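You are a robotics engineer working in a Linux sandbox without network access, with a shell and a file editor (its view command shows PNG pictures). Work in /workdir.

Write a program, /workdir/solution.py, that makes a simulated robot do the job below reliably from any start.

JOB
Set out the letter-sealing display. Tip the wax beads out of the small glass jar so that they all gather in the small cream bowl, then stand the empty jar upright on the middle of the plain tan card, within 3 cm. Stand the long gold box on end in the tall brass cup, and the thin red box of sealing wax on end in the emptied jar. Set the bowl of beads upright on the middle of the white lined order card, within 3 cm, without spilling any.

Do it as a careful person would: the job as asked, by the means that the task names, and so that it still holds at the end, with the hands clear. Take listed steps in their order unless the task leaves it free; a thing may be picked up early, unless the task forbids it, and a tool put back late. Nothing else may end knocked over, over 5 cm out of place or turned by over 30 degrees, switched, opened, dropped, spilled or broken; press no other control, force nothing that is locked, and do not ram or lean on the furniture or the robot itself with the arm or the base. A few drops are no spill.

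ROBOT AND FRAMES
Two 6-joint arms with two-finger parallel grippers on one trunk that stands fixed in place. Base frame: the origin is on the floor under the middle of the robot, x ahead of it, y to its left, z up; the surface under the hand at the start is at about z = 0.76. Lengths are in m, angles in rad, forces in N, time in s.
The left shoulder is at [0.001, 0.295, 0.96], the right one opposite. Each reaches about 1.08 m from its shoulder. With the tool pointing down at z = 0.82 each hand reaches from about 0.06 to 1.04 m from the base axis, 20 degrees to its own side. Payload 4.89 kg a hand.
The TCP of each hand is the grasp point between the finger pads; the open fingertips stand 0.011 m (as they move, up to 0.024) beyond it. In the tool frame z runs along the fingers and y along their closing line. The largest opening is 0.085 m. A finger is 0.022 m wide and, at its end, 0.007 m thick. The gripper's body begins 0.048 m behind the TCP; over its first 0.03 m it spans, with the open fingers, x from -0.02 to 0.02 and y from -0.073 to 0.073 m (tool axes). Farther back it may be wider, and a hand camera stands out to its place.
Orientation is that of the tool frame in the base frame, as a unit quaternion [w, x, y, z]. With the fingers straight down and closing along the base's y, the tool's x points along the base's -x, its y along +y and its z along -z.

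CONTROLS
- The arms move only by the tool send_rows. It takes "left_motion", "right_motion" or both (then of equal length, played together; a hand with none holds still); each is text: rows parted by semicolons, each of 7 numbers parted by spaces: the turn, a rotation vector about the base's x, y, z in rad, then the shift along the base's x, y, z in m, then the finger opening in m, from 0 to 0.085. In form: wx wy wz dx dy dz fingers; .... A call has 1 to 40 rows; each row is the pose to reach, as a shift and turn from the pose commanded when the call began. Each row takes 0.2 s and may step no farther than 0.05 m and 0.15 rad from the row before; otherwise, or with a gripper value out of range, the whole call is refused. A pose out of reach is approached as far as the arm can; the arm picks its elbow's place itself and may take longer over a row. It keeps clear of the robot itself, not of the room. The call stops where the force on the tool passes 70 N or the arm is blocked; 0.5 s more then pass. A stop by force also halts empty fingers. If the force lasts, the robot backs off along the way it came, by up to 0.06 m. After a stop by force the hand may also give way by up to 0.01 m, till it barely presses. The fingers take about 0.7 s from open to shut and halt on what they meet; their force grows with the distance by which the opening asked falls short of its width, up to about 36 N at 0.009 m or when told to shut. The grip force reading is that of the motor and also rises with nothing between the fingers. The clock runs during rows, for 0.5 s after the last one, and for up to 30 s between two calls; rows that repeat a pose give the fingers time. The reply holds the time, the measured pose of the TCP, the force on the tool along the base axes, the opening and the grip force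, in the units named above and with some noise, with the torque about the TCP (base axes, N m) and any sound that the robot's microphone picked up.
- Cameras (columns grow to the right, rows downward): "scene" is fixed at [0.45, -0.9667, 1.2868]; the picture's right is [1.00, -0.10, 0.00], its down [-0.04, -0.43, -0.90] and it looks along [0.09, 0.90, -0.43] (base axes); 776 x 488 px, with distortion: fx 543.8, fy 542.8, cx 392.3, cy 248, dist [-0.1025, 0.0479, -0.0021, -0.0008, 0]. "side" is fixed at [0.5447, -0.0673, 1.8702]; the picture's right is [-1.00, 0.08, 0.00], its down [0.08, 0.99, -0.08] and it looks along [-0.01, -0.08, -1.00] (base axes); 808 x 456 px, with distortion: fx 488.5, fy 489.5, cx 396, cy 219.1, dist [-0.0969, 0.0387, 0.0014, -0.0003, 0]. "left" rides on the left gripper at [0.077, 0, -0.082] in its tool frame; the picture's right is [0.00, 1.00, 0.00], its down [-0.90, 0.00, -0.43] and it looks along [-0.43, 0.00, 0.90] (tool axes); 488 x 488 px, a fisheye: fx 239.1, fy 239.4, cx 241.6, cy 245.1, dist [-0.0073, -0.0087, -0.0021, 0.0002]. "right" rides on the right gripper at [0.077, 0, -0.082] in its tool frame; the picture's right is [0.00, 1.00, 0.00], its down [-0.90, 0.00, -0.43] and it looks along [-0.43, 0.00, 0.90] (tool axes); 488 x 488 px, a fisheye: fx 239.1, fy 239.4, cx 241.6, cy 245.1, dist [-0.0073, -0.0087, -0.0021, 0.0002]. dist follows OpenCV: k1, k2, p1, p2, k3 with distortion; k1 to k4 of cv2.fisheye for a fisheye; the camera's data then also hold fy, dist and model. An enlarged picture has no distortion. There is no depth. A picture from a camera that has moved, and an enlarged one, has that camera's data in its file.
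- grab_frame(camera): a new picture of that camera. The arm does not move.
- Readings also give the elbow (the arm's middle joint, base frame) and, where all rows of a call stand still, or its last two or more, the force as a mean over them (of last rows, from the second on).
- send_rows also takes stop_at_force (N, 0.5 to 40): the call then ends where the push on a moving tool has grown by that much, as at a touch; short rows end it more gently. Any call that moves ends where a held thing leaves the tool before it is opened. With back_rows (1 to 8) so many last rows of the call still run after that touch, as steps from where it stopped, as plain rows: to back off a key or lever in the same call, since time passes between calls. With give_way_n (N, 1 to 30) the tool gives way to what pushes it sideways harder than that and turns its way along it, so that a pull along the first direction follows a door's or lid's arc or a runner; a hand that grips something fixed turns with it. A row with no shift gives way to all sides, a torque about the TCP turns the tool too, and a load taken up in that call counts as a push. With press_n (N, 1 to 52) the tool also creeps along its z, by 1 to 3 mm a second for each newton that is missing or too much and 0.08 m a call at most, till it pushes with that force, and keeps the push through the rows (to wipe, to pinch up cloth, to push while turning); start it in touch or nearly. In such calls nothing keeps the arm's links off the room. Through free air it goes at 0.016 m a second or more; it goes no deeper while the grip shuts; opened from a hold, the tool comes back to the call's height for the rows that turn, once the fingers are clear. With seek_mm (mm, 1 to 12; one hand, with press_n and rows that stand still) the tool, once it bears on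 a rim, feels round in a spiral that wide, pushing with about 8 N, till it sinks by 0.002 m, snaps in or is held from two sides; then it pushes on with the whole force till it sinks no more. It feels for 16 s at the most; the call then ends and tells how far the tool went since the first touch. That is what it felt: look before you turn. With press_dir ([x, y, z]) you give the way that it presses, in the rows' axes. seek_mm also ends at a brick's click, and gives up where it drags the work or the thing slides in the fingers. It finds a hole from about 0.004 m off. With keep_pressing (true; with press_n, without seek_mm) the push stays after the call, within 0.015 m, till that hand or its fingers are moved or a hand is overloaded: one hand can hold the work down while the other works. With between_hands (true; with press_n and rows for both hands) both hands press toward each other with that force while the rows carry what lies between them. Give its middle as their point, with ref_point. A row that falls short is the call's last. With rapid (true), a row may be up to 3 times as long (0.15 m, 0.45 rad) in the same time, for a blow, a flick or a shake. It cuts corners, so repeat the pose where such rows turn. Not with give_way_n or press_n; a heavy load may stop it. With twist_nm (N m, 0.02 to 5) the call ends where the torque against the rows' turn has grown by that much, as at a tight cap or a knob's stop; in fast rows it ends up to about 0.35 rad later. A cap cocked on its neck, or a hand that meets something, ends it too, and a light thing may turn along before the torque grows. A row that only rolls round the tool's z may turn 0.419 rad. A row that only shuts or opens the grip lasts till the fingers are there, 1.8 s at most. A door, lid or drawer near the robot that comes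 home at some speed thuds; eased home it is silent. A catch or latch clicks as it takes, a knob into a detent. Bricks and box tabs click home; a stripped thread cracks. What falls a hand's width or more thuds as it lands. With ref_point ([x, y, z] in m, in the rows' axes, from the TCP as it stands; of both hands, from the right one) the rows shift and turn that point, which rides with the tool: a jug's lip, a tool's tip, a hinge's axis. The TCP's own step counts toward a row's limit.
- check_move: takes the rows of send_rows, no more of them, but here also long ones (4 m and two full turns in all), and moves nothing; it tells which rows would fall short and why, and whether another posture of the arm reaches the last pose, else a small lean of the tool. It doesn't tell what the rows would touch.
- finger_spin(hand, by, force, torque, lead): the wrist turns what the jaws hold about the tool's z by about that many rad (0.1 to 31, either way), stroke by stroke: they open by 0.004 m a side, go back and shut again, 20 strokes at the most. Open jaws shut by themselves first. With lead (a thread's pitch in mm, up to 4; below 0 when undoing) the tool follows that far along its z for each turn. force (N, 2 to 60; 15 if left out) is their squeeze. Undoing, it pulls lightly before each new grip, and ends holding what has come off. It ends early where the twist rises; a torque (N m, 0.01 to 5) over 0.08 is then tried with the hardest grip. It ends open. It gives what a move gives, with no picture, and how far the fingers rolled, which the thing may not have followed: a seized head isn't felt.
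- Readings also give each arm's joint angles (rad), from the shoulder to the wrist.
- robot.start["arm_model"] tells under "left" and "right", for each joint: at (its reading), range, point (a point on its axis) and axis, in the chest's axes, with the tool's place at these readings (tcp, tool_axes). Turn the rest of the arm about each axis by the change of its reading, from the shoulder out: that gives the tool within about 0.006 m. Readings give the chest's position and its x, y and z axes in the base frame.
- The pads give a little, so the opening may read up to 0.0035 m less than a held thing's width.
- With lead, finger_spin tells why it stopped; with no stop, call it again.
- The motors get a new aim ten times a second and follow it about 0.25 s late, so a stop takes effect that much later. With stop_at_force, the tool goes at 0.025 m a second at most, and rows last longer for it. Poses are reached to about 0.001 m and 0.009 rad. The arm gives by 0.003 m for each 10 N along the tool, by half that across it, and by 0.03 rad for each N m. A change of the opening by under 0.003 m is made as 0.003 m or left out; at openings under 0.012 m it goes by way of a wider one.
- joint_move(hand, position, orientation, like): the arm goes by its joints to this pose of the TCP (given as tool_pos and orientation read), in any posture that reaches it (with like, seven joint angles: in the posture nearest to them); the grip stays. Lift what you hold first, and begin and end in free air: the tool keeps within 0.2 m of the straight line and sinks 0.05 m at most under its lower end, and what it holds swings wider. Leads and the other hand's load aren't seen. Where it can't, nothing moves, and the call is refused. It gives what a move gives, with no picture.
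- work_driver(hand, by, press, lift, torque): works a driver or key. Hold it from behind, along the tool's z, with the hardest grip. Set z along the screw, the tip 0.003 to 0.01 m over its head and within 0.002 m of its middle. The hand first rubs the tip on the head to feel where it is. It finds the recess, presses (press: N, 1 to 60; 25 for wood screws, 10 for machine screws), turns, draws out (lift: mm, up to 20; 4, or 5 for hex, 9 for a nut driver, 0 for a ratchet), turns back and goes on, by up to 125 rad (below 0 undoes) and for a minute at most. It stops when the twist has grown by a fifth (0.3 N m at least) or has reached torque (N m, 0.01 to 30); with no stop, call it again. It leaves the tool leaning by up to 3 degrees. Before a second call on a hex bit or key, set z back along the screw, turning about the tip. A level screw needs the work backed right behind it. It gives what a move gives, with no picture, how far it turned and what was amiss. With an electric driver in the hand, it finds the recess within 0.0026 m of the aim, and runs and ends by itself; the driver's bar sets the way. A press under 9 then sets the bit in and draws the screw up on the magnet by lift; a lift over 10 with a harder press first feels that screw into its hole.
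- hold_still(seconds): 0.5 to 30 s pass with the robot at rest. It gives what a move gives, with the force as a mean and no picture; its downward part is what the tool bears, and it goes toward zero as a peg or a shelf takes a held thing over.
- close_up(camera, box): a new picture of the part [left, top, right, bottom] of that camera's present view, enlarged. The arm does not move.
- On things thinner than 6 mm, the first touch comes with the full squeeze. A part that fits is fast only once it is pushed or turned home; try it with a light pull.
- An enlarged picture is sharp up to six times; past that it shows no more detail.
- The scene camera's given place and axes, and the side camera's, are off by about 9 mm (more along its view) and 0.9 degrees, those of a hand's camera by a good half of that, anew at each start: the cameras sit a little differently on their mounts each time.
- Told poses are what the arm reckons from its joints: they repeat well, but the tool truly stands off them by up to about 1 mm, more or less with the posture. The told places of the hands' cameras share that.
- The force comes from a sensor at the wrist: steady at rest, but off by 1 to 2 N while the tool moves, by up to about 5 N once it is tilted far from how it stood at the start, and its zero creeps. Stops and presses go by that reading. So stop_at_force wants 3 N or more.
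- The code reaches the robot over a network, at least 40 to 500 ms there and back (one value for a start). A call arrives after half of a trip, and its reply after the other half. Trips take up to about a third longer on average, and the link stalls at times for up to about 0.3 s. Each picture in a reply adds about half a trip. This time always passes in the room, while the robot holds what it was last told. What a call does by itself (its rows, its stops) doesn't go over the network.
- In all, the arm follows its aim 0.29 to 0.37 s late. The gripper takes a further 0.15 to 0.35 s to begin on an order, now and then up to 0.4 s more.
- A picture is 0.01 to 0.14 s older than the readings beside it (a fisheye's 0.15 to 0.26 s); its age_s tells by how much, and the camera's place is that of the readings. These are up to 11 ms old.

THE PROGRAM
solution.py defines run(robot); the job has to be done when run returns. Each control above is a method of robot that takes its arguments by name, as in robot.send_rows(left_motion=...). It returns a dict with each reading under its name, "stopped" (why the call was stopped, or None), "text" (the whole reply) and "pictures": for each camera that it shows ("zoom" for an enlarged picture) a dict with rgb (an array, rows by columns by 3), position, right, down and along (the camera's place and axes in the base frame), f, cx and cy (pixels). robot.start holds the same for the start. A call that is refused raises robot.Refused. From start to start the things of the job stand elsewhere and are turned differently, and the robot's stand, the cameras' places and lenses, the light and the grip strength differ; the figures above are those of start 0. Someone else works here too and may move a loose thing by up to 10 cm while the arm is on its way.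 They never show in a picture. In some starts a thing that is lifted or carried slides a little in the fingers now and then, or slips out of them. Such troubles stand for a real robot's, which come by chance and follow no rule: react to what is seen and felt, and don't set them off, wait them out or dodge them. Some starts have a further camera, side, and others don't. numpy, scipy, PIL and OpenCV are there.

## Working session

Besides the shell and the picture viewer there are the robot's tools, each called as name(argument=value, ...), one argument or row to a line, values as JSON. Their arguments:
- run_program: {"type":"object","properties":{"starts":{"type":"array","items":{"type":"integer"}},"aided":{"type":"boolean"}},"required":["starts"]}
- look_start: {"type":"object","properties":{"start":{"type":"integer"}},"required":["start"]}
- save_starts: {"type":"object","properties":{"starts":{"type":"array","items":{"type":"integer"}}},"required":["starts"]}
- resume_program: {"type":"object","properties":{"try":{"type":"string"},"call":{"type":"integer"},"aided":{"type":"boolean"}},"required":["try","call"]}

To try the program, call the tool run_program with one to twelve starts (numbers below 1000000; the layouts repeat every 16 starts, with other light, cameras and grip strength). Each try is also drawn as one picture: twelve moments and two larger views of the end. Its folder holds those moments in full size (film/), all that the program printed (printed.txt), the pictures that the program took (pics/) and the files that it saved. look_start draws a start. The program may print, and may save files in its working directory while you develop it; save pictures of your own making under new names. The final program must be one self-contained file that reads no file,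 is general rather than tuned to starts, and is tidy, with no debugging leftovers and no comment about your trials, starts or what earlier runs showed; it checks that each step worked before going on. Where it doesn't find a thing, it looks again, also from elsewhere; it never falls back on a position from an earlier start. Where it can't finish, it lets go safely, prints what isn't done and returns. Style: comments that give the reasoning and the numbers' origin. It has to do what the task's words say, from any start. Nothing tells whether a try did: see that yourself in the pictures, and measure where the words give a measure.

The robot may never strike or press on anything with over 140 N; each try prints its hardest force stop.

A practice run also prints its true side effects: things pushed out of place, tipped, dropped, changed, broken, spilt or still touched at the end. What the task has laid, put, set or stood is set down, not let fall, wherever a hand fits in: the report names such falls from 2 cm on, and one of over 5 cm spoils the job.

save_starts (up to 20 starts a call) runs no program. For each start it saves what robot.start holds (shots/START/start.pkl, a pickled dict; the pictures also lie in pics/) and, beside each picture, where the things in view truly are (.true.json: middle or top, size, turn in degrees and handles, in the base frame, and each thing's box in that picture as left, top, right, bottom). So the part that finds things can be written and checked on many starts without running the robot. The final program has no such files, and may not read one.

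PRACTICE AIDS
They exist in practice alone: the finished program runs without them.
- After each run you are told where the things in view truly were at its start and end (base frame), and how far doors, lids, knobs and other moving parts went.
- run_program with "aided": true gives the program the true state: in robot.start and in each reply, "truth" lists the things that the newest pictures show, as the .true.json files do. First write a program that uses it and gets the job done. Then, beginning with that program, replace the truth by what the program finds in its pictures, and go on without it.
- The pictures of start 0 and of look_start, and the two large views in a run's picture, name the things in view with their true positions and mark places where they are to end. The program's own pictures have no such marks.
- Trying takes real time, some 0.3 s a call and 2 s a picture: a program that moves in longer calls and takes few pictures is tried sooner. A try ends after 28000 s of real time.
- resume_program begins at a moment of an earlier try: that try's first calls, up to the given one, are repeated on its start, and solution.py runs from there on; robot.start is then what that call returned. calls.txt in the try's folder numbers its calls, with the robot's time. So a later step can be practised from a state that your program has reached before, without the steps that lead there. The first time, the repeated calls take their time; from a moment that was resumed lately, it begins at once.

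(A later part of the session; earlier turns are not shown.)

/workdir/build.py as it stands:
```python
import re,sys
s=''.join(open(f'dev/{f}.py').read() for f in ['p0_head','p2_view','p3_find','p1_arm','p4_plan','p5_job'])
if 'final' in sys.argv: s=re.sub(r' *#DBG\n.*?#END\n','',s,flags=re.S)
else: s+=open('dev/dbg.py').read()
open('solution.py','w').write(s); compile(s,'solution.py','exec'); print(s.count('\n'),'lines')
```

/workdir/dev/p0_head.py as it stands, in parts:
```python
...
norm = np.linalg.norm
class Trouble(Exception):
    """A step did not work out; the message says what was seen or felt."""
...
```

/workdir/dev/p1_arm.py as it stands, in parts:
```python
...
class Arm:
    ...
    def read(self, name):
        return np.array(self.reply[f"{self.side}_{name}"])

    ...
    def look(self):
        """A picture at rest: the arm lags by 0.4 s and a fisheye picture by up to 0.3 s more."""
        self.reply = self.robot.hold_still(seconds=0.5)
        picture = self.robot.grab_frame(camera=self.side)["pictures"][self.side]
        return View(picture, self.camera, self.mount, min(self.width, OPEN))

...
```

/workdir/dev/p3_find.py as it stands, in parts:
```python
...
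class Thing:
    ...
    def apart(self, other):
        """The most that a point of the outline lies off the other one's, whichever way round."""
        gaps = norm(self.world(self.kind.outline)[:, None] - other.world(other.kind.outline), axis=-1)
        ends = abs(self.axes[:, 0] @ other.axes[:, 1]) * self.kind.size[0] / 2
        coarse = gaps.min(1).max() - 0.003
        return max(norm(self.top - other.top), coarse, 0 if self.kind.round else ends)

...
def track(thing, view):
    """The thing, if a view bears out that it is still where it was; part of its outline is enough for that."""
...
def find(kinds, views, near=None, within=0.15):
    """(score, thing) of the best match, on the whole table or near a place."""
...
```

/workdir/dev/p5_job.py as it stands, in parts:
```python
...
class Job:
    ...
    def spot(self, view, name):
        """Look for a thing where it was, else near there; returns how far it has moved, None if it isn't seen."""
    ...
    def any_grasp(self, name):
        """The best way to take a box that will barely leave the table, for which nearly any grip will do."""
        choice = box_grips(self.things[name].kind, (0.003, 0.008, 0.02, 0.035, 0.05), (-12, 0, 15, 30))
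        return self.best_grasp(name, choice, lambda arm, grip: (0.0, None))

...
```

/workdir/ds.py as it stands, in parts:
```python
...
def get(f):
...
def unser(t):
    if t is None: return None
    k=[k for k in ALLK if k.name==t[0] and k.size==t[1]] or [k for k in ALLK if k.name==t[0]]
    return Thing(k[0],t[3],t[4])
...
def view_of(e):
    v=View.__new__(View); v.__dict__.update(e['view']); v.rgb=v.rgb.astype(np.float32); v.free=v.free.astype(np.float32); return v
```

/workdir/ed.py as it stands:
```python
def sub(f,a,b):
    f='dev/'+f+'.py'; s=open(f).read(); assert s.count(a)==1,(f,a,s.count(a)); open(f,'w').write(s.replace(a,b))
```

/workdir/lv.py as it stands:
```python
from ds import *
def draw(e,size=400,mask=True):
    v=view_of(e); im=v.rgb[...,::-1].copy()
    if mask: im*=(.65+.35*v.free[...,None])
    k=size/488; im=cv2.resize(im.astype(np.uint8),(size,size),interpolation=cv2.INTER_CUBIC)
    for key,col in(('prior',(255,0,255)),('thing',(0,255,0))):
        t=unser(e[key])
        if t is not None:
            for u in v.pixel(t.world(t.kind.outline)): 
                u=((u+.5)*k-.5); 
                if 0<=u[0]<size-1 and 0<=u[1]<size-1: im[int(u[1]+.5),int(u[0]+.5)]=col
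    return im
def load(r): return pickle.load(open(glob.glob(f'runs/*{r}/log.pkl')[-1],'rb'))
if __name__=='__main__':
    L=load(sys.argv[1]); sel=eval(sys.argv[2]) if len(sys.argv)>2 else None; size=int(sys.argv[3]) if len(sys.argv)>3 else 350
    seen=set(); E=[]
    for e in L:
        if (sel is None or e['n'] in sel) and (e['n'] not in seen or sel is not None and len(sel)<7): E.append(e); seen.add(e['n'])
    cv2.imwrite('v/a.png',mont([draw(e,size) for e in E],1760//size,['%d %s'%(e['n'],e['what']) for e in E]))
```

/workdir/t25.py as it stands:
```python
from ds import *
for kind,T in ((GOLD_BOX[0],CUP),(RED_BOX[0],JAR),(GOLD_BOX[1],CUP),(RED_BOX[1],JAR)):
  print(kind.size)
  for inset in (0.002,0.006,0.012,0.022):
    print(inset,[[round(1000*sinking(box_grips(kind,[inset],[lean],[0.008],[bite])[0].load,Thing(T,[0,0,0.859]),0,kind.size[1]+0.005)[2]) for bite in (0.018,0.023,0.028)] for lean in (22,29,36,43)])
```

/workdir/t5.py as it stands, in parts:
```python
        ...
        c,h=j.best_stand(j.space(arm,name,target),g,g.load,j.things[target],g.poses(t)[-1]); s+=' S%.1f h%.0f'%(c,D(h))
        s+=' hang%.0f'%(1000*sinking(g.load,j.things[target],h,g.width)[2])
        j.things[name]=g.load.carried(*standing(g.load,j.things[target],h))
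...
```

```bash
cd /workdir; for a in 0.000 0.003 0.006; do sed -i "s/(0.00[0-9] if target.kind is CUP else 0)/($a if target.kind is CUP else 0)/" dev/p4_plan.py; OMP_NUM_THREADS=1 python t25.py | sed -n 2,3p; done; sed -i 's/h,g.width)/h,g.release)/' t5.py; (OMP_NUM_THREADS=1 python t5.py 0 2 > /tmp/a.txt &  OMP_NUM_THREADS=1 python t5.py 1 2 > /tmp/b.txt; wait); cat /tmp/a.txt /tmp/b.txt
```

```text
0.002 [[11, 9, 8], [12, 11, 10], [13, 12, 11], [14, 13, 12]]
0.006 [[15, 13, 12], [16, 15, 14], [17, 16, 15], [18, 17, 16]]
0.002 [[10, 9, 8], [11, 10, 9], [12, 11, 10], [13, 12, 11]]
0.006 [[14, 13, 12], [15, 14, 13], [16, 15, 14], [17, 16, 15]]
0.002 [[9, 8, 8], [11, 9, 9], [12, 11, 10], [13, 12, 11]]
0.006 [[13, 12, 12], [15, 13, 13], [16, 15, 14], [17, 16, 15]]
0   a1.2 CRAMPED |gR 1.2 h-2 l30 o52 i50 z-3 g8 sh 40,29 |gR 4.1 h-2 l29 o52 i2 z-3 g8 S1.6 h192 hang9 a1.2 |rR 2.1 h97 l22 o28 i12 z-1 g13 S0.6 h120 hang0 6s
3   a2.0 |gR 5.7 h96 l29 o52 i6 z7 g9 S2.3 h168 hang15 a0.7 |rR 2.8 h1 l22 o28 i22 z-1 g7 S1.4 h300 hang10 6s
11  a2.3 |gL 5.1 h-95 l29 o52 i2 z-3 g3 S1.4 h168 hang9 a0.6 |rR 2.7 h0 l29 o28 i12 z-1 g3 S0.4 h300 hang1 6s
14  a5.0 |gL 7.8 h-90 l29 o42 i2 z2 g-2 S1.3 h132 hang9 a0.6 |rR 4.1 h0 l36 o28 i22 z-2 g5 S1.6 h288 hang12 3s
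17  |rL 2.7 h180 l12 o22 i50 z8 g2 sh 18,30 a1.3 |gR 5.8 h-1 l29 o52 i6 z7 g3 S2.5 h180 hang15 a0.9 |rR 1.8 h-0 l29 o28 i12 z-1 g13 S0.5 h252 hang1 6s
5   |rL 2.5 h179 l12 o22 i50 z8 g3 sh -46,20 a1.5 |gR 6.5 h-3 l29 o46 i6 z2 g2 S2.4 h192 hang13 a0.8 |rL 3.3 h179 l22 o28 i12 z9 g12 S0.6 h264 hang4 3s
7   |rL 2.7 h179 l12 o18 i50 z8 g4 sh 18,30 a1.3 |gR 5.7 h-1 l29 o52 i6 z7 g3 S2.4 h180 hang15 a0.8 |rR 2.1 h-1 l29 o28 i12 z-1 g9 S0.5 h264 hang1 5s
2   |rL 2.5 h-180 l12 o22 i50 z8 g3 sh 18,30 a1.3 |gR 6.0 h-1 l22 o52 i6 z7 g4 S2.8 h144 hang13 a1.0 |rR 2.0 h0 l29 o28 i12 z-1 g10 S0.5 h288 hang1 7s
10  a1.4 |gR 4.9 h88 l29 o46 i2 z7 g7 S1.4 h168 hang11 a0.6 |rR 2.6 h1 l22 o28 i22 z-1 g8 S1.4 h300 hang10 6s
13  |rL 2.6 h179 l12 o22 i50 z8 g3 sh 23,26 a1.4 |gR 6.1 h-1 l22 o52 i6 z7 g4 S2.9 h228 hang13 a0.9 |rR 1.9 h-1 l29 o28 i12 z-1 g16 S0.5 h288 hang1 6s
15  a1.3 |gR 5.8 h-1 l22 o52 i6 z7 g5 S2.8 h228 hang13 a1.0 |rL 1.8 h-95 l22 o28 i12 z-1 g9 S0.5 h264 hang0 5s
4   |rL 2.7 h180 l12 o18 i50 z8 g4 sh 11,33 a1.3 CRAMPED |gL 1.3 h179 l12 o52 i50 z2 g13 sh 23,-10 |gR 4.7 h-1 l29 o52 i2 z7 g13 S1.8 h180 hang11 a0.8 |rR 2.2 h-0 l29 o28 i12 z-1 g8 S0.5 h264 hang1 7s
6   a1.7 |gR 5.7 h100 l22 o52 i2 z7 g11 S2.0 h192 hang9 a0.6 |rR 3.4 h0 l36 o28 i12 z3 g3 S0.6 h288 hang5 5s
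9   |rL 2.7 h180 l12 o22 i50 z8 g2 sh 13,22 a1.5 CRAMPED |gL 1.5 h179 l12 o52 i50 z7 g14 sh 20,-15 |gR 4.8 h-1 l29 o52 i2 z7 g10 S1.7 h180 hang11 a0.7 |rR 2.5 h-0 l29 o28 i12 z-1 g10 S0.5 h288 hang1 6s
```

```bash
cd /workdir; python - <<'EOF'
from ed import sub
sub('p5_job','(hang / 0.011) ** 2','40 * hang + (hang / 0.016) ** 4')
sub('p5_job','self.any_grasp(name)[0] + 5:','self.any_grasp(name)[0] + 5.5:')
sub('p4_plan','stand the box 9 mm toward','stand the box 6 mm toward')
EOF
sed -i 's/\[0\]+5:/[0]+5.5:/' t5.py; (OMP_NUM_THREADS=1 python t5.py 0 2 > /tmp/a.txt &  OMP_NUM_THREADS=1 python t5.py 1 2 > /tmp/b.txt; wait); cat /tmp/a.txt /tmp/b.txt; grep -hE "spot|seek" runs/017_start100/log.txt | grep bowl | cut -c1-120 | head -20; grep -E "TROUBLE|STOP" runs/017*/log.txt | grep -v "force on the tool" | cut -c1-150
```

```text
0   a1.2 |gR 6.1 h-2 l22 o42 i6 z7 g4 S2.3 h192 hang13 a1.2 |rR 2.1 h97 l22 o28 i12 z-1 g13 S0.6 h120 hang0 4s
3   a2.0 |gR 5.2 h96 l29 o52 i6 z7 g9 S1.8 h168 hang15 a0.7 |rR 2.5 h1 l22 o28 i22 z-1 g7 S1.1 h300 hang10 5s
11  a2.3 |gL 4.8 h-95 l29 o46 i6 z-3 g4 S1.7 h168 hang13 a0.6 |rR 2.4 h0 l22 o28 i22 z-1 g10 S1.1 h312 hang10 5s
14  a5.0 |gL 7.5 h-90 l29 o42 i2 z2 g-2 S1.1 h132 hang9 a0.6 |rR 3.6 h0 l36 o28 i22 z-2 g5 S1.2 h288 hang12 3s
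17  |rL 2.7 h180 l12 o22 i50 z8 g2 sh 18,30 a1.3 |gR 5.4 h-1 l29 o52 i6 z7 g3 S2.1 h180 hang15 a0.9 |rR 1.8 h-0 l29 o28 i12 z-1 g13 S0.5 h252 hang1 6s
5   |rL 2.5 h179 l12 o22 i50 z8 g3 sh -46,20 a1.5 |gR 6.0 h-3 l29 o46 i6 z2 g2 S1.9 h192 hang13 a0.8 |rL 3.3 h179 l22 o28 i12 z9 g12 S0.7 h264 hang4 3s
7   |rL 2.7 h179 l12 o18 i50 z8 g4 sh 18,30 a1.3 |gR 5.2 h-1 l29 o52 i6 z7 g3 S2.0 h180 hang15 a0.8 |rR 2.1 h-1 l29 o28 i12 z-1 g9 S0.5 h264 hang1 6s
2   |rL 2.5 h-180 l12 o22 i50 z8 g3 sh 18,30 a1.3 |gR 5.6 h-1 l22 o52 i6 z7 g4 S2.3 h144 hang13 a1.0 |rR 2.0 h0 l29 o28 i12 z-1 g10 S0.5 h288 hang1 7s
10  a1.4 |gR 4.5 h88 l29 o52 i6 z7 g6 S1.8 h168 hang15 a0.6 |rR 2.4 h1 l22 o28 i22 z-1 g8 S1.1 h300 hang10 5s
13  |rL 2.6 h179 l12 o22 i50 z8 g3 sh 23,26 a1.4 |gR 5.6 h-1 l22 o52 i6 z7 g4 S2.4 h228 hang13 a0.9 |rR 1.9 h-1 l29 o28 i12 z-1 g16 S0.5 h288 hang1 6s
15  a1.3 |gR 5.3 h-1 l22 o52 i6 z7 g5 S2.3 h228 hang13 a1.0 |rL 1.8 h-95 l22 o28 i12 z-1 g9 S0.5 h264 hang0 5s
4   |rL 2.7 h180 l12 o18 i50 z8 g4 sh 11,33 a1.3 |gR 6.1 h-1 l22 o52 i6 z7 g4 S2.9 h192 hang13 a0.8 |rR 2.3 h-0 l29 o28 i12 z-1 g8 S0.5 h264 hang1 6s
6   a1.7 |gR 5.5 h100 l22 o52 i2 z7 g11 S1.8 h192 hang9 a0.6 |rR 3.4 h0 l36 o28 i12 z3 g3 S0.6 h288 hang5 5s
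9   |rL 2.7 h180 l12 o22 i50 z8 g2 sh 13,22 a1.5 CRAMPED |gL 1.5 h179 l12 o52 i50 z7 g14 sh 20,-15 |gR 4.5 h-1 l29 o52 i2 z7 g10 S1.4 h180 hang11 a0.7 |rR 2.6 h-0 l29 o28 i12 z-1 g10 S0.5 h288 hang1 7s
#73 t151 spot bowl [ 0.3762 -0.1106  0.7845] err[1.2 -1.6 0.5] tilt 0 s0.98
#76 t156 spot bowl [ 0.3761 -0.1105  0.7845] err[1.1 -1.5 0.5] tilt 0 s1.00
#80 t162 spot bowl [ 0.3768 -0.1094  0.7845] err[1.8 -0.4 0.5] tilt 0 s1.00
runs/017_start100/log.txt:#218 t440 TROUBLE the cup isn't to be seen
runs/017_start100/log.txt:#265 t529 TROUBLE the cup isn't to be seen
runs/017_start100/log.txt:#312 t617 TROUBLE the cup isn't to be seen
runs/017_start100/log.txt:#359 t705 TROUBLE the cup isn't to be seen
```

```bash
cd /workdir; head -22 runs/017_start100/log.txt | cut -c1-130; for r in runs/017*; do echo $r $(grep -c . $r/log.txt) $(grep "found" $r/log.txt | awk '{print $NF}' | tr '\n' ' '); grep -E "held.* d([7-9]|[1-9][0-9])\." $r/log.txt | cut -c1-120; done
```

```text
#58 t104 found jar [ 0.3325 -0.2132  0.8025] err[0.5 0.8 0.5] tilt 0 s1.00
#58 t104 found bowl [ 0.3164 -0.0941  0.7845] err[1.4 0.9 0.5] tilt 0 s1.00
#58 t104 found cup [ 0.9746 -0.0258  0.764 ] err[0.6 1.2 0.0] tilt None s0.95
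#58 t104 found tan card [0.4987 0.0787 0.7605] err[-1.3 -1.3 0.5] tilt 0 s1.00
#58 t104 found order card [ 0.701  -0.1545  0.7605] err[1.0 0.5 0.5] tilt 0 s1.00
#58 t104 found gold box [0.8155 0.1315 0.7755] err[-1.5 -1.5 0.5] tilt 0 s1.00
#58 t104 found red box [0.8111 0.1718 0.783 ] err[-0.9 -0.2 0.0] tilt 0 s0.94
#58 t104 grasp jar cost 0.94 right head 120 lean 60 open 0.085 [ 0.335  -0.2175  0.812 ]
#63 t136 spot jar [ 0.3331 -0.2144  0.8025] err[1.1 -0.4 0.5] tilt 0 s1.00
#66 t139 spot jar [ 0.3333 -0.2145  0.8025] err[1.3 -0.5 0.5] tilt 0 s1.00
#68 t146 width 0.0635 29.6
#70 t148 held glass jar [ 0.3327 -0.2132  0.801 ] err[-0.3 -0.2 -1.0] tilt 0/1 d2.0 turn 1.0
#73 t151 held glass jar [ 0.3323 -0.2129  0.8236] err[0.3 0.1 -1.4] tilt 0/1 d0.3 turn 0.1
#73 t151 spot bowl [ 0.3762 -0.1106  0.7845] err[1.2 -1.6 0.5] tilt 0 s0.98
#73 t151 aim bowl 0.5326 96.0000
#76 t156 held glass jar [ 0.387  -0.2168  0.8269] err[0.0 0.2 -1.1] tilt 1/0 d0.0 turn 0.1
#76 t156 spot bowl [ 0.3761 -0.1105  0.7845] err[1.1 -1.5 0.5] tilt 0 s1.00
#80 t162 held glass jar [ 0.3842 -0.1863  0.8425] err[0.2 -0.3 -0.5] tilt 46/45 d0.5 turn 0.1
#80 t162 spot bowl [ 0.3768 -0.1094  0.7845] err[1.8 -0.4 0.5] tilt 0 s1.00
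#86 t189 held glass jar [ 0.3878 -0.2171  0.8271] err[-0.2 -0.1 -0.9] tilt 1/1 d1.5 turn 1.0
#86 t189 spot tan card [0.4994 0.0785 0.7605] err[-0.6 -1.5 0.5] tilt 0 s1.00
#86 t189 aim tan card 0.5258 132.0000
runs/017_start100 136 s1.00 s1.00 s0.95 s1.00 s1.00 s1.00 s0.94
runs/017_start103 120 s1.00 s1.00 s1.00 s1.00 s1.00 s1.00 s1.00
runs/017_start106 111 s1.00 s1.00 s0.92 s1.00 s1.00 s1.00 s1.00
runs/017_start110 116 s1.00 s1.00 s1.00 s1.00 s1.00 s1.00 s1.00
runs/017_start96 126 s1.00 s1.00 s0.75 s1.00 s1.00 s1.00 s0.97
runs/017_start97 124 s1.00 s1.00 s0.83 s1.00 s1.00 s1.00 s1.00
runs/017_start98 122 s1.00 s1.00 s0.95 s1.00 s1.00 s1.00 s1.00
runs/017_start99 113 s1.00 s1.00 s0.83 s1.00 s1.00 s1.00 s1.00
```

```bash
cd /workdir; cat > t26.py <<'EOF'
from lv import *
import re
runs=[os.path.basename(r) for r in sorted(glob.glob('runs/01[47]*'))][int(sys.argv[1])::2]
for r in runs:
    L=load(r); txt=open(f'runs/{r}/log.txt').read().splitlines()
    things={}
    for l in txt:
        m=re.match(r'#\d+ t\d+ found (jar|bowl|cup|gold box|red box) ',l)
    stops=[int(txt[i+1].split()[0][1:]) for i,l in enumerate(txt[:-1]) if ' grasp ' in l and ' spot ' in txt[i+1]]
    for e in L:
        if e['what']=='spot' and e['n'] in stops:
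            v=view_of(e); T=e['truth']; tgt=unser(e['prior'])
            for name in ('jar','bowl','cup','gold box','red box'):
                t=T.get(TRUE[name]); c=np.array(t.get('centre',t.get('top'))); k=KINDS[name][0]
                if name==e['name'] or norm(c[:2]-tgt.top[:2])>0.25 or (not k.round and t.get('tilt',0)>45): continue
                # belief from the nearest logged measurement
                cands=[unser(x['thing']) for x in L if x['what']=='spot' and x['name']==name and x['thing'] is not None and x['score']>0.6]
                cands=[x for x in cands if norm(x.top[:2]-c[:2])<0.006]
                if not cands: continue
                last=cands[0]; t0=time.time()
                th=track(last,v); s=1.0; how='track'
                if th is None: s,th=find(KINDS[name],[v],last.top); how='find '
                print(r[4:],e['n'],e['name'],'->',name,how,'s%.2f'%s,'moved %.0f'%(1000*th.apart(last)),'seen %.2f hit %.2f'%track.last[:2],'%.1fs'%(time.time()-t0),flush=True)
EOF
(OMP_NUM_THREADS=1 python t26.py 0 > /tmp/a.txt &  OMP_NUM_THREADS=1 python t26.py 1 > /tmp/b.txt; wait); cat /tmp/a.txt /tmp/b.txt | grep -c track; cat /tmp/a.txt /tmp/b.txt | grep -v "track s1.00 moved [0-4] "
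```

```text
42
start11 110 gold box -> red box find  s0.00 moved 211 seen 0.00 hit 0.00 0.8s
start11 187 bowl -> jar find  s0.00 moved 189 seen 0.09 hit 1.00 0.0s
start14 107 gold box -> red box find  s0.03 moved 196 seen 0.00 hit 0.00 0.7s
start14 116 gold box -> red box find  s0.03 moved 196 seen 0.00 hit 0.00 0.8s
start14 189 bowl -> jar find  s0.00 moved 265 seen 0.00 hit 0.00 0.0s
start5 210 bowl -> jar find  s0.00 moved 209 seen 0.00 hit 0.00 0.0s
start106 184 bowl -> jar find  s0.00 moved 194 seen 0.00 hit 0.00 0.0s
start96 115 gold box -> red box find  s0.47 moved 1 seen 1.00 hit 0.64 0.8s
start98 203 bowl -> jar find  s0.00 moved 203 seen 0.28 hit 1.00 0.0s
start12 207 bowl -> jar find  s0.00 moved 251 seen 0.00 hit 0.00 0.1s
start15 193 bowl -> jar find  s0.00 moved 260 seen 0.00 hit 0.00 0.0s
start15 219 bowl -> jar find  s0.00 moved 225 seen 0.07 hit 0.00 0.0s
start9 201 bowl -> jar find  s0.00 moved 176 seen 0.05 hit 1.00 0.0s
start110 107 gold box -> red box find  s0.09 moved 175 seen 0.00 hit 0.00 0.8s
start110 123 gold box -> red box find  s0.09 moved 162 seen 0.00 hit 0.00 0.8s
start99 187 bowl -> jar find  s0.00 moved 259 seen 0.00 hit 0.00 0.0s
```

```bash
cd /workdir; python - <<'EOF'
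from ed import sub
sub('p5_job','''        """Grasp a thing. It may be moved meanwhile, so look again at each stop on the way in."""''','''        """Grasp a thing. It or a neighbour may be moved meanwhile, so look again at each stop on the way in."""''')
sub('p5_job','''            moved = self.spot(arm.look(), name)
            if moved is None or moved > 0.008:
                self.lost.add(name)
                raise Trouble(f"the {name} isn't where it was")
''','''            view = arm.look()
            moved = self.spot(view, name)
            if moved is None or moved > 0.008:
                self.lost.add(name)
                raise Trouble(f"the {name} isn't where it was")
            for other, last in list(self.things.items()):
                near = other not in (name, *self.boxed) and last.kind.solid and norm(last.top - thing.top) < 0.25
                if near and (self.spot(view, other) or 0) > 0.01:
                    raise Trouble(f"the {other} has been moved")
''')
sub('p5_job','name not in without and thing.kind.height > 0.005]','name not in without and thing.kind.solid]')
sub('p2_view','elif thing.kind.height > 0.005:','elif thing.kind.solid:')
sub('p3_find','self.round = len(size) == 1','self.round, self.solid = len(size) == 1, height > 0.005')
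EOF
python build.py; cp -r dev bak/04
```

```text
1661 lines
```

run_program(
  starts=[100,112,117,118,120,121,123,124,125,127],
  aided=true,
)

```text
start 100: the program ran to its end; ended at 913 s after 375 calls; force stops 0; side effects: none; picture: runs/020_start100/film.png
truly, at the start (base frame, m): wax bead jar middle [0.332, -0.214, 0.802], turned -44.0 degrees; small bowl middle [0.315, -0.095, 0.784], turned 96.0 degrees; kraft card middle [0.5, 0.08, 0.76], turned -93.0 degrees; gold sticker box middle [0.817, 0.133, 0.775], turned -92.0 degrees; brass cup top [0.974, -0.027, 0.764], turned -90.0 degrees; sealing wax box middle [0.812, 0.172, 0.783], turned -90.0 degrees; bead jar top [0.332, -0.214, 0.764], turned -44.0 degrees; order card middle [0.7, -0.155, 0.76], turned -88.0 degrees; backing card middle [0.54, -0.31, 0.761], turned -92.0 degrees; small print middle [0.694, -0.32, 0.761], its own corners [[0.625, -0.278, 0.76], [0.628, -0.367, 0.76], [0.763, -0.363, 0.76], [0.76, -0.273, 0.76]], 100% lying open; ink pad middle [0.54, -0.18, 0.768], turned -90.0 degrees; sticker pack middle [0.582, 0.282, 0.825], turned -90.0 degrees; sticker pack middle [0.609, 0.284, 0.822], turned -90.0 degrees; paste pot lid middle [0.77, -0.45, 0.787], turned -90.0 degrees; sticker pack middle [0.538, 0.305, 0.821], turned -90.0 degrees; sticker pack middle [0.524, 0.3, 0.819], turned -90.0 degrees
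truly, at the end (base frame, m): wax bead jar middle [0.5, 0.081, 0.803], turned -30.0 degrees; small bowl middle [0.315, -0.095, 0.784], turned 96.0 degrees; kraft card middle [0.5, 0.08, 0.76], turned -93.0 degrees; gold sticker box middle [0.776, 0.135, 0.804], turned -90.0 degrees; brass cup top [0.974, -0.027, 0.764], turned -90.0 degrees; sealing wax box middle [0.83, 0.202, 0.783], turned -90.0 degrees; bead jar top [0.5, 0.081, 0.765], turned -30.0 degrees; order card middle [0.7, -0.155, 0.76], turned -88.0 degrees; wrapping cloth middle [0.339, -0.531, 0.76], its own corners [[0.183, -0.372, 0.761], [0.181, -0.675, 0.761], [0.485, -0.683, 0.761], [0.487, -0.381, 0.761]], 100% lying open; sticker pack middle [0.496, 0.295, 0.817], turned -90.0 degrees; sticker pack middle [0.524, 0.3, 0.819], turned -90.0 degrees; sticker pack middle [0.538, 0.305, 0.821], turned -90.0 degrees; sticker pack middle [0.552, 0.313, 0.817], turned -90.0 degrees
truly, parts that move: stamp frame slides from 0 (shut) to 14 (open) mm: -0 at the start, -0 to -0 on the way, -0 at the end; postal scale tare button slides from 0 (shut) to 2 (open) mm: -0 at the start, -0 to -0 on the way, -0 at the end; top pink notebook cover turns from 0 (shut) to 180 (open) degrees: -0 at the start, -0 to -0 on the way, -0 at the end
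Mishap: the gold box didn't go down far enough
Mishap: the gold box didn't go down far enough
Mishap: the gold box isn't to be seen
Mishap: the gold box isn't to be seen
Mishap: the gold box isn't to be seen
Mishap: the gold box isn't to be seen
Not done: gold box to cup, red box to jar, bowl to order card, finding the gold box

start 112: the program ran to its end; ended at 467 s after 240 calls; force stops 0; side effects: none; picture: runs/020_start112/film.png
truly, at the start (base frame, m): wax bead jar middle [0.408, -0.303, 0.802], turned 60.0 degrees; small bowl middle [0.336, -0.167, 0.784], turned 78.0 degrees; kraft card middle [0.55, 0.03, 0.76], turned -93.0 degrees; gold sticker box middle [0.867, 0.083, 0.775], turned -92.0 degrees; brass cup top [1.024, -0.077, 0.764], turned -90.0 degrees; sealing wax box middle [0.887, -0.027, 0.783], turned 8.0 degrees; bead jar top [0.408, -0.303, 0.764], turned 60.0 degrees; order card middle [0.75, -0.205, 0.76], turned -88.0 degrees; backing card middle [0.59, -0.36, 0.761], turned -92.0 degrees; small print middle [0.744, -0.37, 0.761], its own corners [[0.675, -0.327, 0.76], [0.678, -0.417, 0.76], [0.813, -0.413, 0.76], [0.81, -0.323, 0.76]], 100% lying open; paste pot lid middle [0.82, -0.5, 0.787], turned -90.0 degrees; postal scale middle [0.665, -0.6, 0.769], turned -90.0 degrees; paste pot middle [0.82, -0.5, 0.775], turned -90.0 degrees; postal scale tare button middle [0.579, -0.655, 0.779], slid to -0.0 (shut 0.0, open 0.002); sticker pack middle [0.546, 0.245, 0.817], turned -90.0 degrees; ink pad middle [0.59, -0.23, 0.768], turned -90.0 degrees
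truly, at the end (base frame, m): wax bead jar middle [0.551, 0.029, 0.803], turned 70.0 degrees; small bowl middle [0.751, -0.204, 0.785], turned 29.0 degrees; kraft card middle [0.55, 0.03, 0.76], turned -93.0 degrees; gold sticker box middle [1.029, -0.075, 0.814], turned 101.0 degrees; brass cup top [1.024, -0.077, 0.764], turned -90.0 degrees; sealing wax box middle [0.553, 0.028, 0.819], turned 30.0 degrees; bead jar top [0.551, 0.029, 0.765], turned 70.0 degrees; order card middle [0.75, -0.205, 0.76], turned -88.0 degrees; wrapping cloth middle [0.389, -0.581, 0.76], its own corners [[0.233, -0.422, 0.761], [0.231, -0.725, 0.761], [0.535, -0.733, 0.761], [0.537, -0.431, 0.761]], 100% lying open
truly, parts that move: postal scale tare button slides from 0 (shut) to 2 (open) mm: -0 at the start, -0 to -0 on the way, -0 at the end; wrapping drawer slides from 0 (shut) to 300 (open) mm: 0 at the start, 0 to 0 on the way, 0 at the end; stamp frame slides from 0 (shut) to 14 (open) mm: -0 at the start, -0 to -0 on the way, -0 at the end

start 117: the program ran to its end; ended at 753 s after 373 calls; force stops 0; side effects: none; picture: runs/020_start117/film.png
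truly, at the start (base frame, m): wax bead jar middle [0.357, -0.213, 0.802], turned -75.0 degrees; small bowl middle [0.346, 0.091, 0.784], turned -26.0 degrees; kraft card middle [0.5, 0.18, 0.76], turned -93.0 degrees; gold sticker box middle [0.817, 0.233, 0.775], turned -92.0 degrees; brass cup top [0.974, 0.073, 0.764], turned -90.0 degrees; sealing wax box middle [0.812, 0.272, 0.783], turned -90.0 degrees; bead jar top [0.357, -0.213, 0.764], turned -75.0 degrees; order card middle [0.7, -0.055, 0.76], turned -88.0 degrees; sticker pack middle [0.582, 0.382, 0.825], turned -90.0 degrees; sticker pack middle [0.538, 0.405, 0.821], turned -90.0 degrees; sticker pack middle [0.524, 0.4, 0.819], turned -90.0 degrees; sticker pack middle [0.496, 0.395, 0.817], turned -90.0 degrees; sticker pack middle [0.609, 0.384, 0.822], turned -90.0 degrees; sticker pack middle [0.566, 0.398, 0.817], turned -90.0 degrees; backing card middle [0.54, -0.21, 0.761], turned -92.0 degrees; ink pad middle [0.54, -0.08, 0.768], turned -90.0 degrees
truly, at the end (base frame, m): wax bead jar middle [0.5, 0.181, 0.803], turned -159.0 degrees; small bowl middle [0.699, -0.055, 0.785], turned -60.0 degrees; kraft card middle [0.5, 0.18, 0.76], turned -93.0 degrees; gold sticker box middle [0.979, 0.074, 0.814], turned 102.0 degrees; brass cup top [0.974, 0.073, 0.764], turned -90.0 degrees; sealing wax box middle [0.499, 0.184, 0.819], turned -6.0 degrees; bead jar top [0.5, 0.181, 0.765], turned -159.0 degrees; order card middle [0.7, -0.055, 0.76], turned -88.0 degrees; sticker pack middle [0.496, 0.395, 0.817], turned -90.0 degrees; sticker pack middle [0.524, 0.4, 0.819], turned -90.0 degrees; sticker pack middle [0.538, 0.405, 0.821], turned -90.0 degrees; wrapping cloth middle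 [0.339, -0.431, 0.76], its own corners [[0.183, -0.272, 0.761], [0.181, -0.575, 0.761], [0.485, -0.583, 0.761], [0.487, -0.281, 0.761]], 100% lying open; sticker pack middle [0.552, 0.413, 0.817], turned -90.0 degrees; postal scale tare button middle [0.529, -0.505, 0.779], slid to -0.0 (shut 0.0, open 0.002); sticker pack middle [0.566, 0.398, 0.817], turned -90.0 degrees; sticker pack middle [0.582, 0.382, 0.825], turned -90.0 degrees
truly, parts that move: postal scale tare button slides from 0 (shut) to 2 (open) mm: -0 at the start, -0 to -0 on the way, -0 at the end; stamp frame slides from 0 (shut) to 14 (open) mm: -0 at the start, -0 to -0 on the way, -0 at the end; second small drawer slides from 0 (shut) to 50 (open) mm: 0 at the start, 0 to 0 on the way, 0 at the end
Mishap: the red box didn't go down far enough
Mishap: the red box didn't go down far enough
Mishap: the left arm has no free way
Mishap: there is no room at the jar

start 118: the program ran to its end; ended at 412 s after 229 calls; force stops 0; side effects: none; picture: runs/020_start118/film.png
truly, at the start (base frame, m): wax bead jar middle [0.382, -0.141, 0.802], turned -137.0 degrees; small bowl middle [0.321, 0.156, 0.784], turned 63.0 degrees; kraft card middle [0.5, 0.18, 0.76], turned -93.0 degrees; gold sticker box middle [0.816, 0.125, 0.775], turned -169.0 degrees; brass cup top [0.974, 0.073, 0.764], turned -90.0 degrees; sealing wax box middle [0.812, 0.272, 0.783], turned -90.0 degrees; bead jar top [0.382, -0.141, 0.764], turned -137.0 degrees; order card middle [0.7, -0.055, 0.76], turned -88.0 degrees; sticker pack middle [0.582, 0.382, 0.825], turned -90.0 degrees; sticker pack middle [0.538, 0.405, 0.821], turned -90.0 degrees; sticker pack middle [0.524, 0.4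, 0.819], turned -90.0 degrees; sticker pack middle [0.496, 0.395, 0.817], turned -90.0 degrees; sticker pack middle [0.566, 0.398, 0.817], turned -90.0 degrees; sticker pack middle [0.609, 0.384, 0.822], turned -90.0 degrees; sticker pack middle [0.552, 0.413, 0.817], turned -90.0 degrees; sticker pack middle [0.595, 0.395, 0.819], turned -90.0 degrees
truly, at the end (base frame, m): wax bead jar middle [0.5, 0.183, 0.803], turned 114.0 degrees; small bowl middle [0.7, -0.056, 0.785], turned 27.0 degrees; kraft card middle [0.5, 0.18, 0.76], turned -93.0 degrees; gold sticker box middle [0.977, 0.078, 0.814], turned -42.0 degrees; brass cup top [0.974, 0.073, 0.764], turned -90.0 degrees; sealing wax box middle [0.501, 0.182, 0.819], turned -162.0 degrees; bead jar top [0.5, 0.183, 0.765], turned 114.0 degrees; order card middle [0.7, -0.055, 0.76], turned -88.0 degrees; sticker pack middle [0.496, 0.395, 0.817], turned -90.0 degrees; sticker pack middle [0.524, 0.4, 0.819], turned -90.0 degrees; sticker pack middle [0.538, 0.405, 0.821], turned -90.0 degrees; wrapping cloth middle [0.339, -0.431, 0.76], its own corners [[0.183, -0.272, 0.761], [0.181, -0.575, 0.761], [0.485, -0.583, 0.761], [0.487, -0.281, 0.761]], 100% lying open; sticker pack middle [0.552, 0.413, 0.817], turned -90.0 degrees; sticker pack middle [0.566, 0.398, 0.817], turned -90.0 degrees; sticker pack middle [0.582, 0.382, 0.825], turned -90.0 degrees; sticker pack middle [0.595, 0.395, 0.819], turned -90.0 degrees
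truly, parts that move: postal scale tare button slides from 0 (shut) to 2 (open) mm: -0 at the start, -0 to -0 on the way, -0 at the end; stamp frame slides from 0 (shut) to 14 (open) mm: -0 at the start, -0 to -0 on the way, -0 at the end; second small drawer slides from 0 (shut) to 50 (open) mm: 0 at the start, 0 to 0 on the way, 0 at the end

start 120: the program ran to its end; ended at 460 s after 243 calls; force stops 0; side effects: none; picture: runs/020_start120/film.png
truly, at the start (base frame, m): wax bead jar middle [0.342, -0.199, 0.802], turned 172.0 degrees; small bowl middle [0.321, 0.051, 0.784], turned 69.0 degrees; kraft card middle [0.5, 0.08, 0.76], turned -93.0 degrees; gold sticker box middle [0.817, 0.133, 0.775], turned -92.0 degrees; brass cup top [0.974, -0.027, 0.764], turned -90.0 degrees; sealing wax box middle [0.812, 0.172, 0.783], turned -90.0 degrees; bead jar top [0.342, -0.199, 0.764], turned 172.0 degrees; order card middle [0.7, -0.155, 0.76], turned -88.0 degrees; sticker pack middle [0.582, 0.282, 0.825], turned -90.0 degrees; sticker pack middle [0.538, 0.305, 0.821], turned -90.0 degrees; sticker pack middle [0.524, 0.3, 0.819], turned -90.0 degrees; sticker pack middle [0.496, 0.295, 0.817], turned -90.0 degrees; sticker pack middle [0.609, 0.284, 0.822], turned -90.0 degrees; sticker pack middle [0.566, 0.298, 0.817], turned -90.0 degrees; sticker pack middle [0.595, 0.295, 0.819], turned -90.0 degrees; sticker pack middle [0.552, 0.313, 0.817], turned -90.0 degrees
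truly, at the end (base frame, m): wax bead jar middle [0.501, 0.081, 0.803], turned 52.0 degrees; small bowl middle [0.7, -0.155, 0.785], turned 22.0 degrees; kraft card middle [0.5, 0.08, 0.76], turned -93.0 degrees; gold sticker box middle [0.979, -0.027, 0.814], turned 89.0 degrees; brass cup top [0.974, -0.027, 0.764], turned -90.0 degrees; sealing wax box middle [0.501, 0.081, 0.819], turned 162.0 degrees; bead jar top [0.501, 0.081, 0.765], turned 52.0 degrees; order card middle [0.7, -0.155, 0.76], turned -88.0 degrees; wrapping cloth middle [0.339, -0.531, 0.76], its own corners [[0.183, -0.372, 0.761], [0.181, -0.675, 0.761], [0.485, -0.683, 0.761], [0.487, -0.381, 0.761]], 100% lying open; sticker pack middle [0.496, 0.295, 0.817], turned -90.0 degrees; sticker pack middle [0.524, 0.3, 0.819], turned -90.0 degrees; sticker pack middle [0.538, 0.305, 0.821], turned -90.0 degrees; sticker pack middle [0.552, 0.313, 0.817], turned -90.0 degrees
truly, parts that move: stamp frame slides from 0 (shut) to 14 (open) mm: -0 at the start, -0 to -0 on the way, -0 at the end; postal scale tare button slides from 0 (shut) to 2 (open) mm: -0 at the start, -0 to -0 on the way, -0 at the end

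start 121: the program ran to its end; ended at 462 s after 243 calls; force stops 0; side effects: none; picture: runs/020_start121/film.png
truly, at the start (base frame, m): wax bead jar middle [0.392, -0.202, 0.802], turned -23.0 degrees; small bowl middle [0.421, -0.02, 0.784], turned -84.0 degrees; kraft card middle [0.55, 0.08, 0.76], turned -93.0 degrees; gold sticker box middle [0.867, 0.133, 0.775], turned -92.0 degrees; brass cup top [1.024, -0.027, 0.764], turned -90.0 degrees; sealing wax box middle [0.862, 0.172, 0.783], turned -90.0 degrees; bead jar top [0.392, -0.202, 0.764], turned -23.0 degrees; order card middle [0.75, -0.155, 0.76], turned -88.0 degrees; sticker pack middle [0.574, 0.3, 0.819], turned -90.0 degrees; sticker pack middle [0.546, 0.295, 0.817], turned -90.0 degrees; sticker pack middle [0.588, 0.305, 0.821], turned -90.0 degrees; sticker pack middle [0.632, 0.282, 0.825], turned -90.0 degrees; sticker pack middle [0.616, 0.298, 0.817], turned -90.0 degrees; sticker pack middle [0.602, 0.313, 0.817], turned -90.0 degrees; sticker pack middle [0.659, 0.284, 0.822], turned -90.0 degrees; sticker pack middle [0.645, 0.295, 0.819], turned -90.0 degrees
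truly, at the end (base frame, m): wax bead jar middle [0.548, 0.081, 0.803], turned -11.0 degrees; small bowl middle [0.75, -0.154, 0.785], turned -119.0 degrees; kraft card middle [0.55, 0.08, 0.76], turned -93.0 degrees; gold sticker box middle [1.03, -0.028, 0.814], turned 90.0 degrees; brass cup top [1.024, -0.027, 0.764], turned -90.0 degrees; sealing wax box middle [0.548, 0.081, 0.819], turned -162.0 degrees; bead jar top [0.548, 0.081, 0.765], turned -11.0 degrees; order card middle [0.75, -0.155, 0.76], turned -88.0 degrees; wrapping cloth middle [0.389, -0.531, 0.76], its own corners [[0.233, -0.372, 0.761], [0.231, -0.675, 0.761], [0.535, -0.683, 0.761], [0.537, -0.381, 0.761]], 100% lying open; sticker pack middle [0.546, 0.295, 0.817], turned -90.0 degrees
truly, parts that move: stamp frame slides from 0 (shut) to 14 (open) mm: -0 at the start, -0 to -0 on the way, -0 at the end; postal scale tare button slides from 0 (shut) to 2 (open) mm: -0 at the start, -0 to -0 on the way, -0 at the end; tape drawer slides from 0 (shut) to 300 (open) mm: 0 at the start, 0 to 0 on the way, 0 at the end

start 123: the program ran to its end; ended at 480 s after 255 calls; force stops 0; side effects: none; picture: runs/020_start123/film.png
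truly, at the start (base frame, m): wax bead jar middle [0.387, -0.345, 0.802], turned 152.0 degrees; small bowl middle [0.344, -0.031, 0.784], turned 66.0 degrees; kraft card middle [0.5, 0.03, 0.76], turned -93.0 degrees; gold sticker box middle [0.81, -0.04, 0.775], turned 176.0 degrees; brass cup top [0.974, -0.077, 0.764], turned -90.0 degrees; sealing wax box middle [0.812, 0.122, 0.783], turned -90.0 degrees; bead jar top [0.387, -0.345, 0.764], turned 152.0 degrees; order card middle [0.7, -0.205, 0.76], turned -88.0 degrees; sticker pack middle [0.582, 0.232, 0.825], turned -90.0 degrees; sticker pack middle [0.609, 0.234, 0.822], turned -90.0 degrees; sticker pack middle [0.538, 0.255, 0.821], turned -90.0 degrees; sticker pack middle [0.524, 0.25, 0.819], turned -90.0 degrees; sticker pack middle [0.566, 0.248, 0.817], turned -90.0 degrees; sticker pack middle [0.595, 0.245, 0.819], turned -90.0 degrees; sticker pack middle [0.496, 0.245, 0.817], turned -90.0 degrees; sticker pack middle [0.552, 0.263, 0.817], turned -90.0 degrees
truly, at the end (base frame, m): wax bead jar middle [0.499, 0.028, 0.803], turned 158.0 degrees; small bowl middle [0.7, -0.205, 0.785], turned 31.0 degrees; kraft card middle [0.5, 0.03, 0.76], turned -93.0 degrees; gold sticker box middle [0.98, -0.078, 0.814], turned -90.0 degrees; brass cup top [0.974, -0.077, 0.764], turned -90.0 degrees; sealing wax box middle [0.499, 0.028, 0.819], turned -150.0 degrees; bead jar top [0.499, 0.028, 0.765], turned 158.0 degrees; order card middle [0.7, -0.205, 0.76], turned -88.0 degrees; wrapping cloth middle [0.339, -0.581, 0.76], its own corners [[0.183, -0.422, 0.761], [0.181, -0.725, 0.761], [0.485, -0.733, 0.761], [0.487, -0.431, 0.761]], 100% lying open; postal scale tare button middle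 [0.529, -0.655, 0.779], slid to -0.0 (shut 0.0, open 0.002)
truly, parts that move: stamp frame slides from 0 (shut) to 14 (open) mm: -0 at the start, -0 to -0 on the way, -0 at the end; postal scale tare button slides from 0 (shut) to 2 (open) mm: -0 at the start, -0 to -0 on the way, -0 at the end; top pink notebook cover turns from 0 (shut) to 180 (open) degrees: -0 at the start, -0 to -0 on the way, -0 at the end
Mishap: the gold box isn't where it was

start 124: the program ran to its end; ended at 431 s after 245 calls; force stops 0; side effects: none; picture: runs/020_start124/film.png
truly, at the start (base frame, m): wax bead jar middle [0.277, -0.183, 0.802], turned 46.0 degrees; small bowl middle [0.291, -0.044, 0.784], turned 16.0 degrees; kraft card middle [0.5, 0.08, 0.76], turned -93.0 degrees; gold sticker box middle [0.817, 0.133, 0.775], turned -92.0 degrees; brass cup top [0.974, -0.027, 0.764], turned -90.0 degrees; sealing wax box middle [0.812, 0.172, 0.783], turned -90.0 degrees; bead jar top [0.277, -0.183, 0.764], turned 46.0 degrees; order card middle [0.7, -0.155, 0.76], turned -88.0 degrees; sticker pack middle [0.609, 0.284, 0.822], turned -90.0 degrees; sticker pack middle [0.582, 0.282, 0.825], turned -90.0 degrees; sticker pack middle [0.595, 0.295, 0.819], turned -90.0 degrees; sticker pack middle [0.566, 0.298, 0.817], turned -90.0 degrees; sticker pack middle [0.538, 0.305, 0.821], turned -90.0 degrees; sticker pack middle [0.552, 0.313, 0.817], turned -90.0 degrees; sticker pack middle [0.524, 0.3, 0.819], turned -90.0 degrees; clear lid middle [0.742, 0.327, 0.81], turned -91.0 degrees
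truly, at the end (base frame, m): wax bead jar middle [0.501, 0.083, 0.803], turned -16.0 degrees; small bowl middle [0.7, -0.155, 0.785], turned -31.0 degrees; kraft card middle [0.5, 0.08, 0.76], turned -93.0 degrees; gold sticker box middle [0.981, -0.029, 0.814], turned 90.0 degrees; brass cup top [0.974, -0.027, 0.764], turned -90.0 degrees; sealing wax box middle [0.502, 0.081, 0.819], turned 174.0 degrees; bead jar top [0.501, 0.083, 0.765], turned -16.0 degrees; order card middle [0.7, -0.155, 0.76], turned -88.0 degrees; wrapping cloth middle [0.339, -0.531, 0.76], its own corners [[0.183, -0.372, 0.761], [0.181, -0.675, 0.761], [0.485, -0.683, 0.761], [0.487, -0.381, 0.761]], 100% lying open; sticker pack middle [0.496, 0.295, 0.817], turned -90.0 degrees; sticker pack middle [0.524, 0.3, 0.819], turned -90.0 degrees; sticker pack middle [0.538, 0.305, 0.821], turned -90.0 degrees; sticker pack middle [0.552, 0.313, 0.817], turned -90.0 degrees
truly, parts that move: stamp frame slides from 0 (shut) to 14 (open) mm: -0 at the start, -0 to -0 on the way, -0 at the end; postal scale tare button slides from 0 (shut) to 2 (open) mm: -0 at the start, -0 to -0 on the way, -0 at the end

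start 125: the program ran to its end; ended at 511 s after 240 calls; force stops 0; side effects: none; picture: runs/020_start125/film.png
truly, at the start (base frame, m): wax bead jar middle [0.266, -0.093, 0.802], turned 160.0 degrees; small bowl middle [0.38, -0.084, 0.784], turned -2.0 degrees; kraft card middle [0.5, 0.08, 0.76], turned -93.0 degrees; gold sticker box middle [0.817, 0.133, 0.775], turned -92.0 degrees; brass cup top [0.974, -0.027, 0.764], turned -90.0 degrees; sealing wax box middle [0.812, 0.172, 0.783], turned -90.0 degrees; bead jar top [0.266, -0.093, 0.764], turned 160.0 degrees; order card middle [0.7, -0.155, 0.76], turned -88.0 degrees; sticker pack middle [0.582, 0.282, 0.825], turned -90.0 degrees; sticker pack middle [0.609, 0.284, 0.822], turned -90.0 degrees; sticker pack middle [0.595, 0.295, 0.819], turned -90.0 degrees; sticker pack middle [0.538, 0.305, 0.821], turned -90.0 degrees; sticker pack middle [0.566, 0.298, 0.817], turned -90.0 degrees; sticker pack middle [0.552, 0.313, 0.817], turned -90.0 degrees; sticker pack middle [0.524, 0.3, 0.819], turned -90.0 degrees; sticker pack middle [0.496, 0.295, 0.817], turned -90.0 degrees
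truly, at the end (base frame, m): wax bead jar middle [0.503, 0.081, 0.803], turned 171.0 degrees; small bowl middle [0.7, -0.155, 0.785], turned -27.0 degrees; kraft card middle [0.5, 0.08, 0.76], turned -93.0 degrees; gold sticker box middle [0.981, -0.027, 0.814], turned 89.0 degrees; brass cup top [0.974, -0.027, 0.764], turned -90.0 degrees; sealing wax box middle [0.502, 0.079, 0.819], turned -162.0 degrees; bead jar top [0.503, 0.081, 0.765], turned 171.0 degrees; order card middle [0.7, -0.155, 0.76], turned -88.0 degrees; wrapping cloth middle [0.339, -0.531, 0.76], its own corners [[0.183, -0.372, 0.761], [0.181, -0.675, 0.761], [0.485, -0.683, 0.761], [0.487, -0.381, 0.761]], 100% lying open; postal scale tare button middle [0.529, -0.605, 0.779], slid to -0.0 (shut 0.0, open 0.002); sticker pack middle [0.496, 0.295, 0.817], turned -90.0 degrees; sticker pack middle [0.524, 0.3, 0.819], turned -90.0 degrees; sticker pack middle [0.538, 0.305, 0.821], turned -90.0 degrees; sticker pack middle [0.552, 0.313, 0.817], turned -90.0 degrees
truly, parts that move: stamp frame slides from 0 (shut) to 14 (open) mm: -0 at the start, -0 to -0 on the way, -0 at the end; postal scale tare button slides from 0 (shut) to 2 (open) mm: -0 at the start, -0 to -0 on the way, -0 at the end

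start 127: the program ran to its end; ended at 442 s after 232 calls; force stops 0; side effects: none; picture: runs/020_start127/film.png
truly, at the start (base frame, m): wax bead jar middle [0.402, -0.22, 0.802], turned 37.0 degrees; small bowl middle [0.294, 0.041, 0.784], turned -77.0 degrees; kraft card middle [0.5, 0.13, 0.76], turned -93.0 degrees; gold sticker box middle [0.817, 0.183, 0.775], turned -92.0 degrees; brass cup top [0.974, 0.023, 0.764], turned -90.0 degrees; sealing wax box middle [0.804, 0.065, 0.783], turned -4.0 degrees; bead jar top [0.402, -0.22, 0.764], turned 37.0 degrees; order card middle [0.7, -0.105, 0.76], turned -88.0 degrees; sticker pack middle [0.582, 0.332, 0.825], turned -90.0 degrees; sticker pack middle [0.524, 0.35, 0.819], turned -90.0 degrees; sticker pack middle [0.496, 0.345, 0.817], turned -90.0 degrees; sticker pack middle [0.538, 0.355, 0.821], turned -90.0 degrees; sticker pack middle [0.609, 0.334, 0.822], turned -90.0 degrees; sticker pack middle [0.566, 0.348, 0.817], turned -90.0 degrees; sticker pack middle [0.595, 0.345, 0.819], turned -90.0 degrees; sticker pack middle [0.552, 0.363, 0.817], turned -90.0 degrees
truly, at the end (base frame, m): wax bead jar middle [0.498, 0.13, 0.803], turned -179.0 degrees; small bowl middle [0.699, -0.104, 0.785], turned -112.0 degrees; kraft card middle [0.5, 0.13, 0.76], turned -93.0 degrees; gold sticker box middle [0.98, 0.025, 0.814], turned 101.0 degrees; brass cup top [0.974, 0.023, 0.764], turned -90.0 degrees; sealing wax box middle [0.498, 0.129, 0.819], turned -6.0 degrees; bead jar top [0.498, 0.13, 0.765], turned -179.0 degrees; order card middle [0.7, -0.105, 0.76], turned -88.0 degrees; wrapping cloth middle [0.339, -0.481, 0.76], its own corners [[0.183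, -0.322, 0.761], [0.181, -0.625, 0.761], [0.485, -0.633, 0.761], [0.487, -0.331, 0.761]], 100% lying open; sticker pack middle [0.496, 0.345, 0.817], turned -90.0 degrees; sticker pack middle [0.524, 0.35, 0.819], turned -90.0 degrees; postal scale tare button middle [0.529, -0.555, 0.779], slid to -0.0 (shut 0.0, open 0.002); sticker pack middle [0.538, 0.355, 0.821], turned -90.0 degrees; sticker pack middle [0.552, 0.363, 0.817], turned -90.0 degrees; sticker pack middle [0.566, 0.348, 0.817], turned -90.0 degrees; sticker pack middle [0.582, 0.332, 0.825], turned -90.0 degrees
truly, parts that move: stamp frame slides from 0 (shut) to 14 (open) mm: -0 at the start, -0 to -0 on the way, -0 at the end; postal scale tare button slides from 0 (shut) to 2 (open) mm: -0 at the start, -0 to -0 on the way, -0 at the end
```

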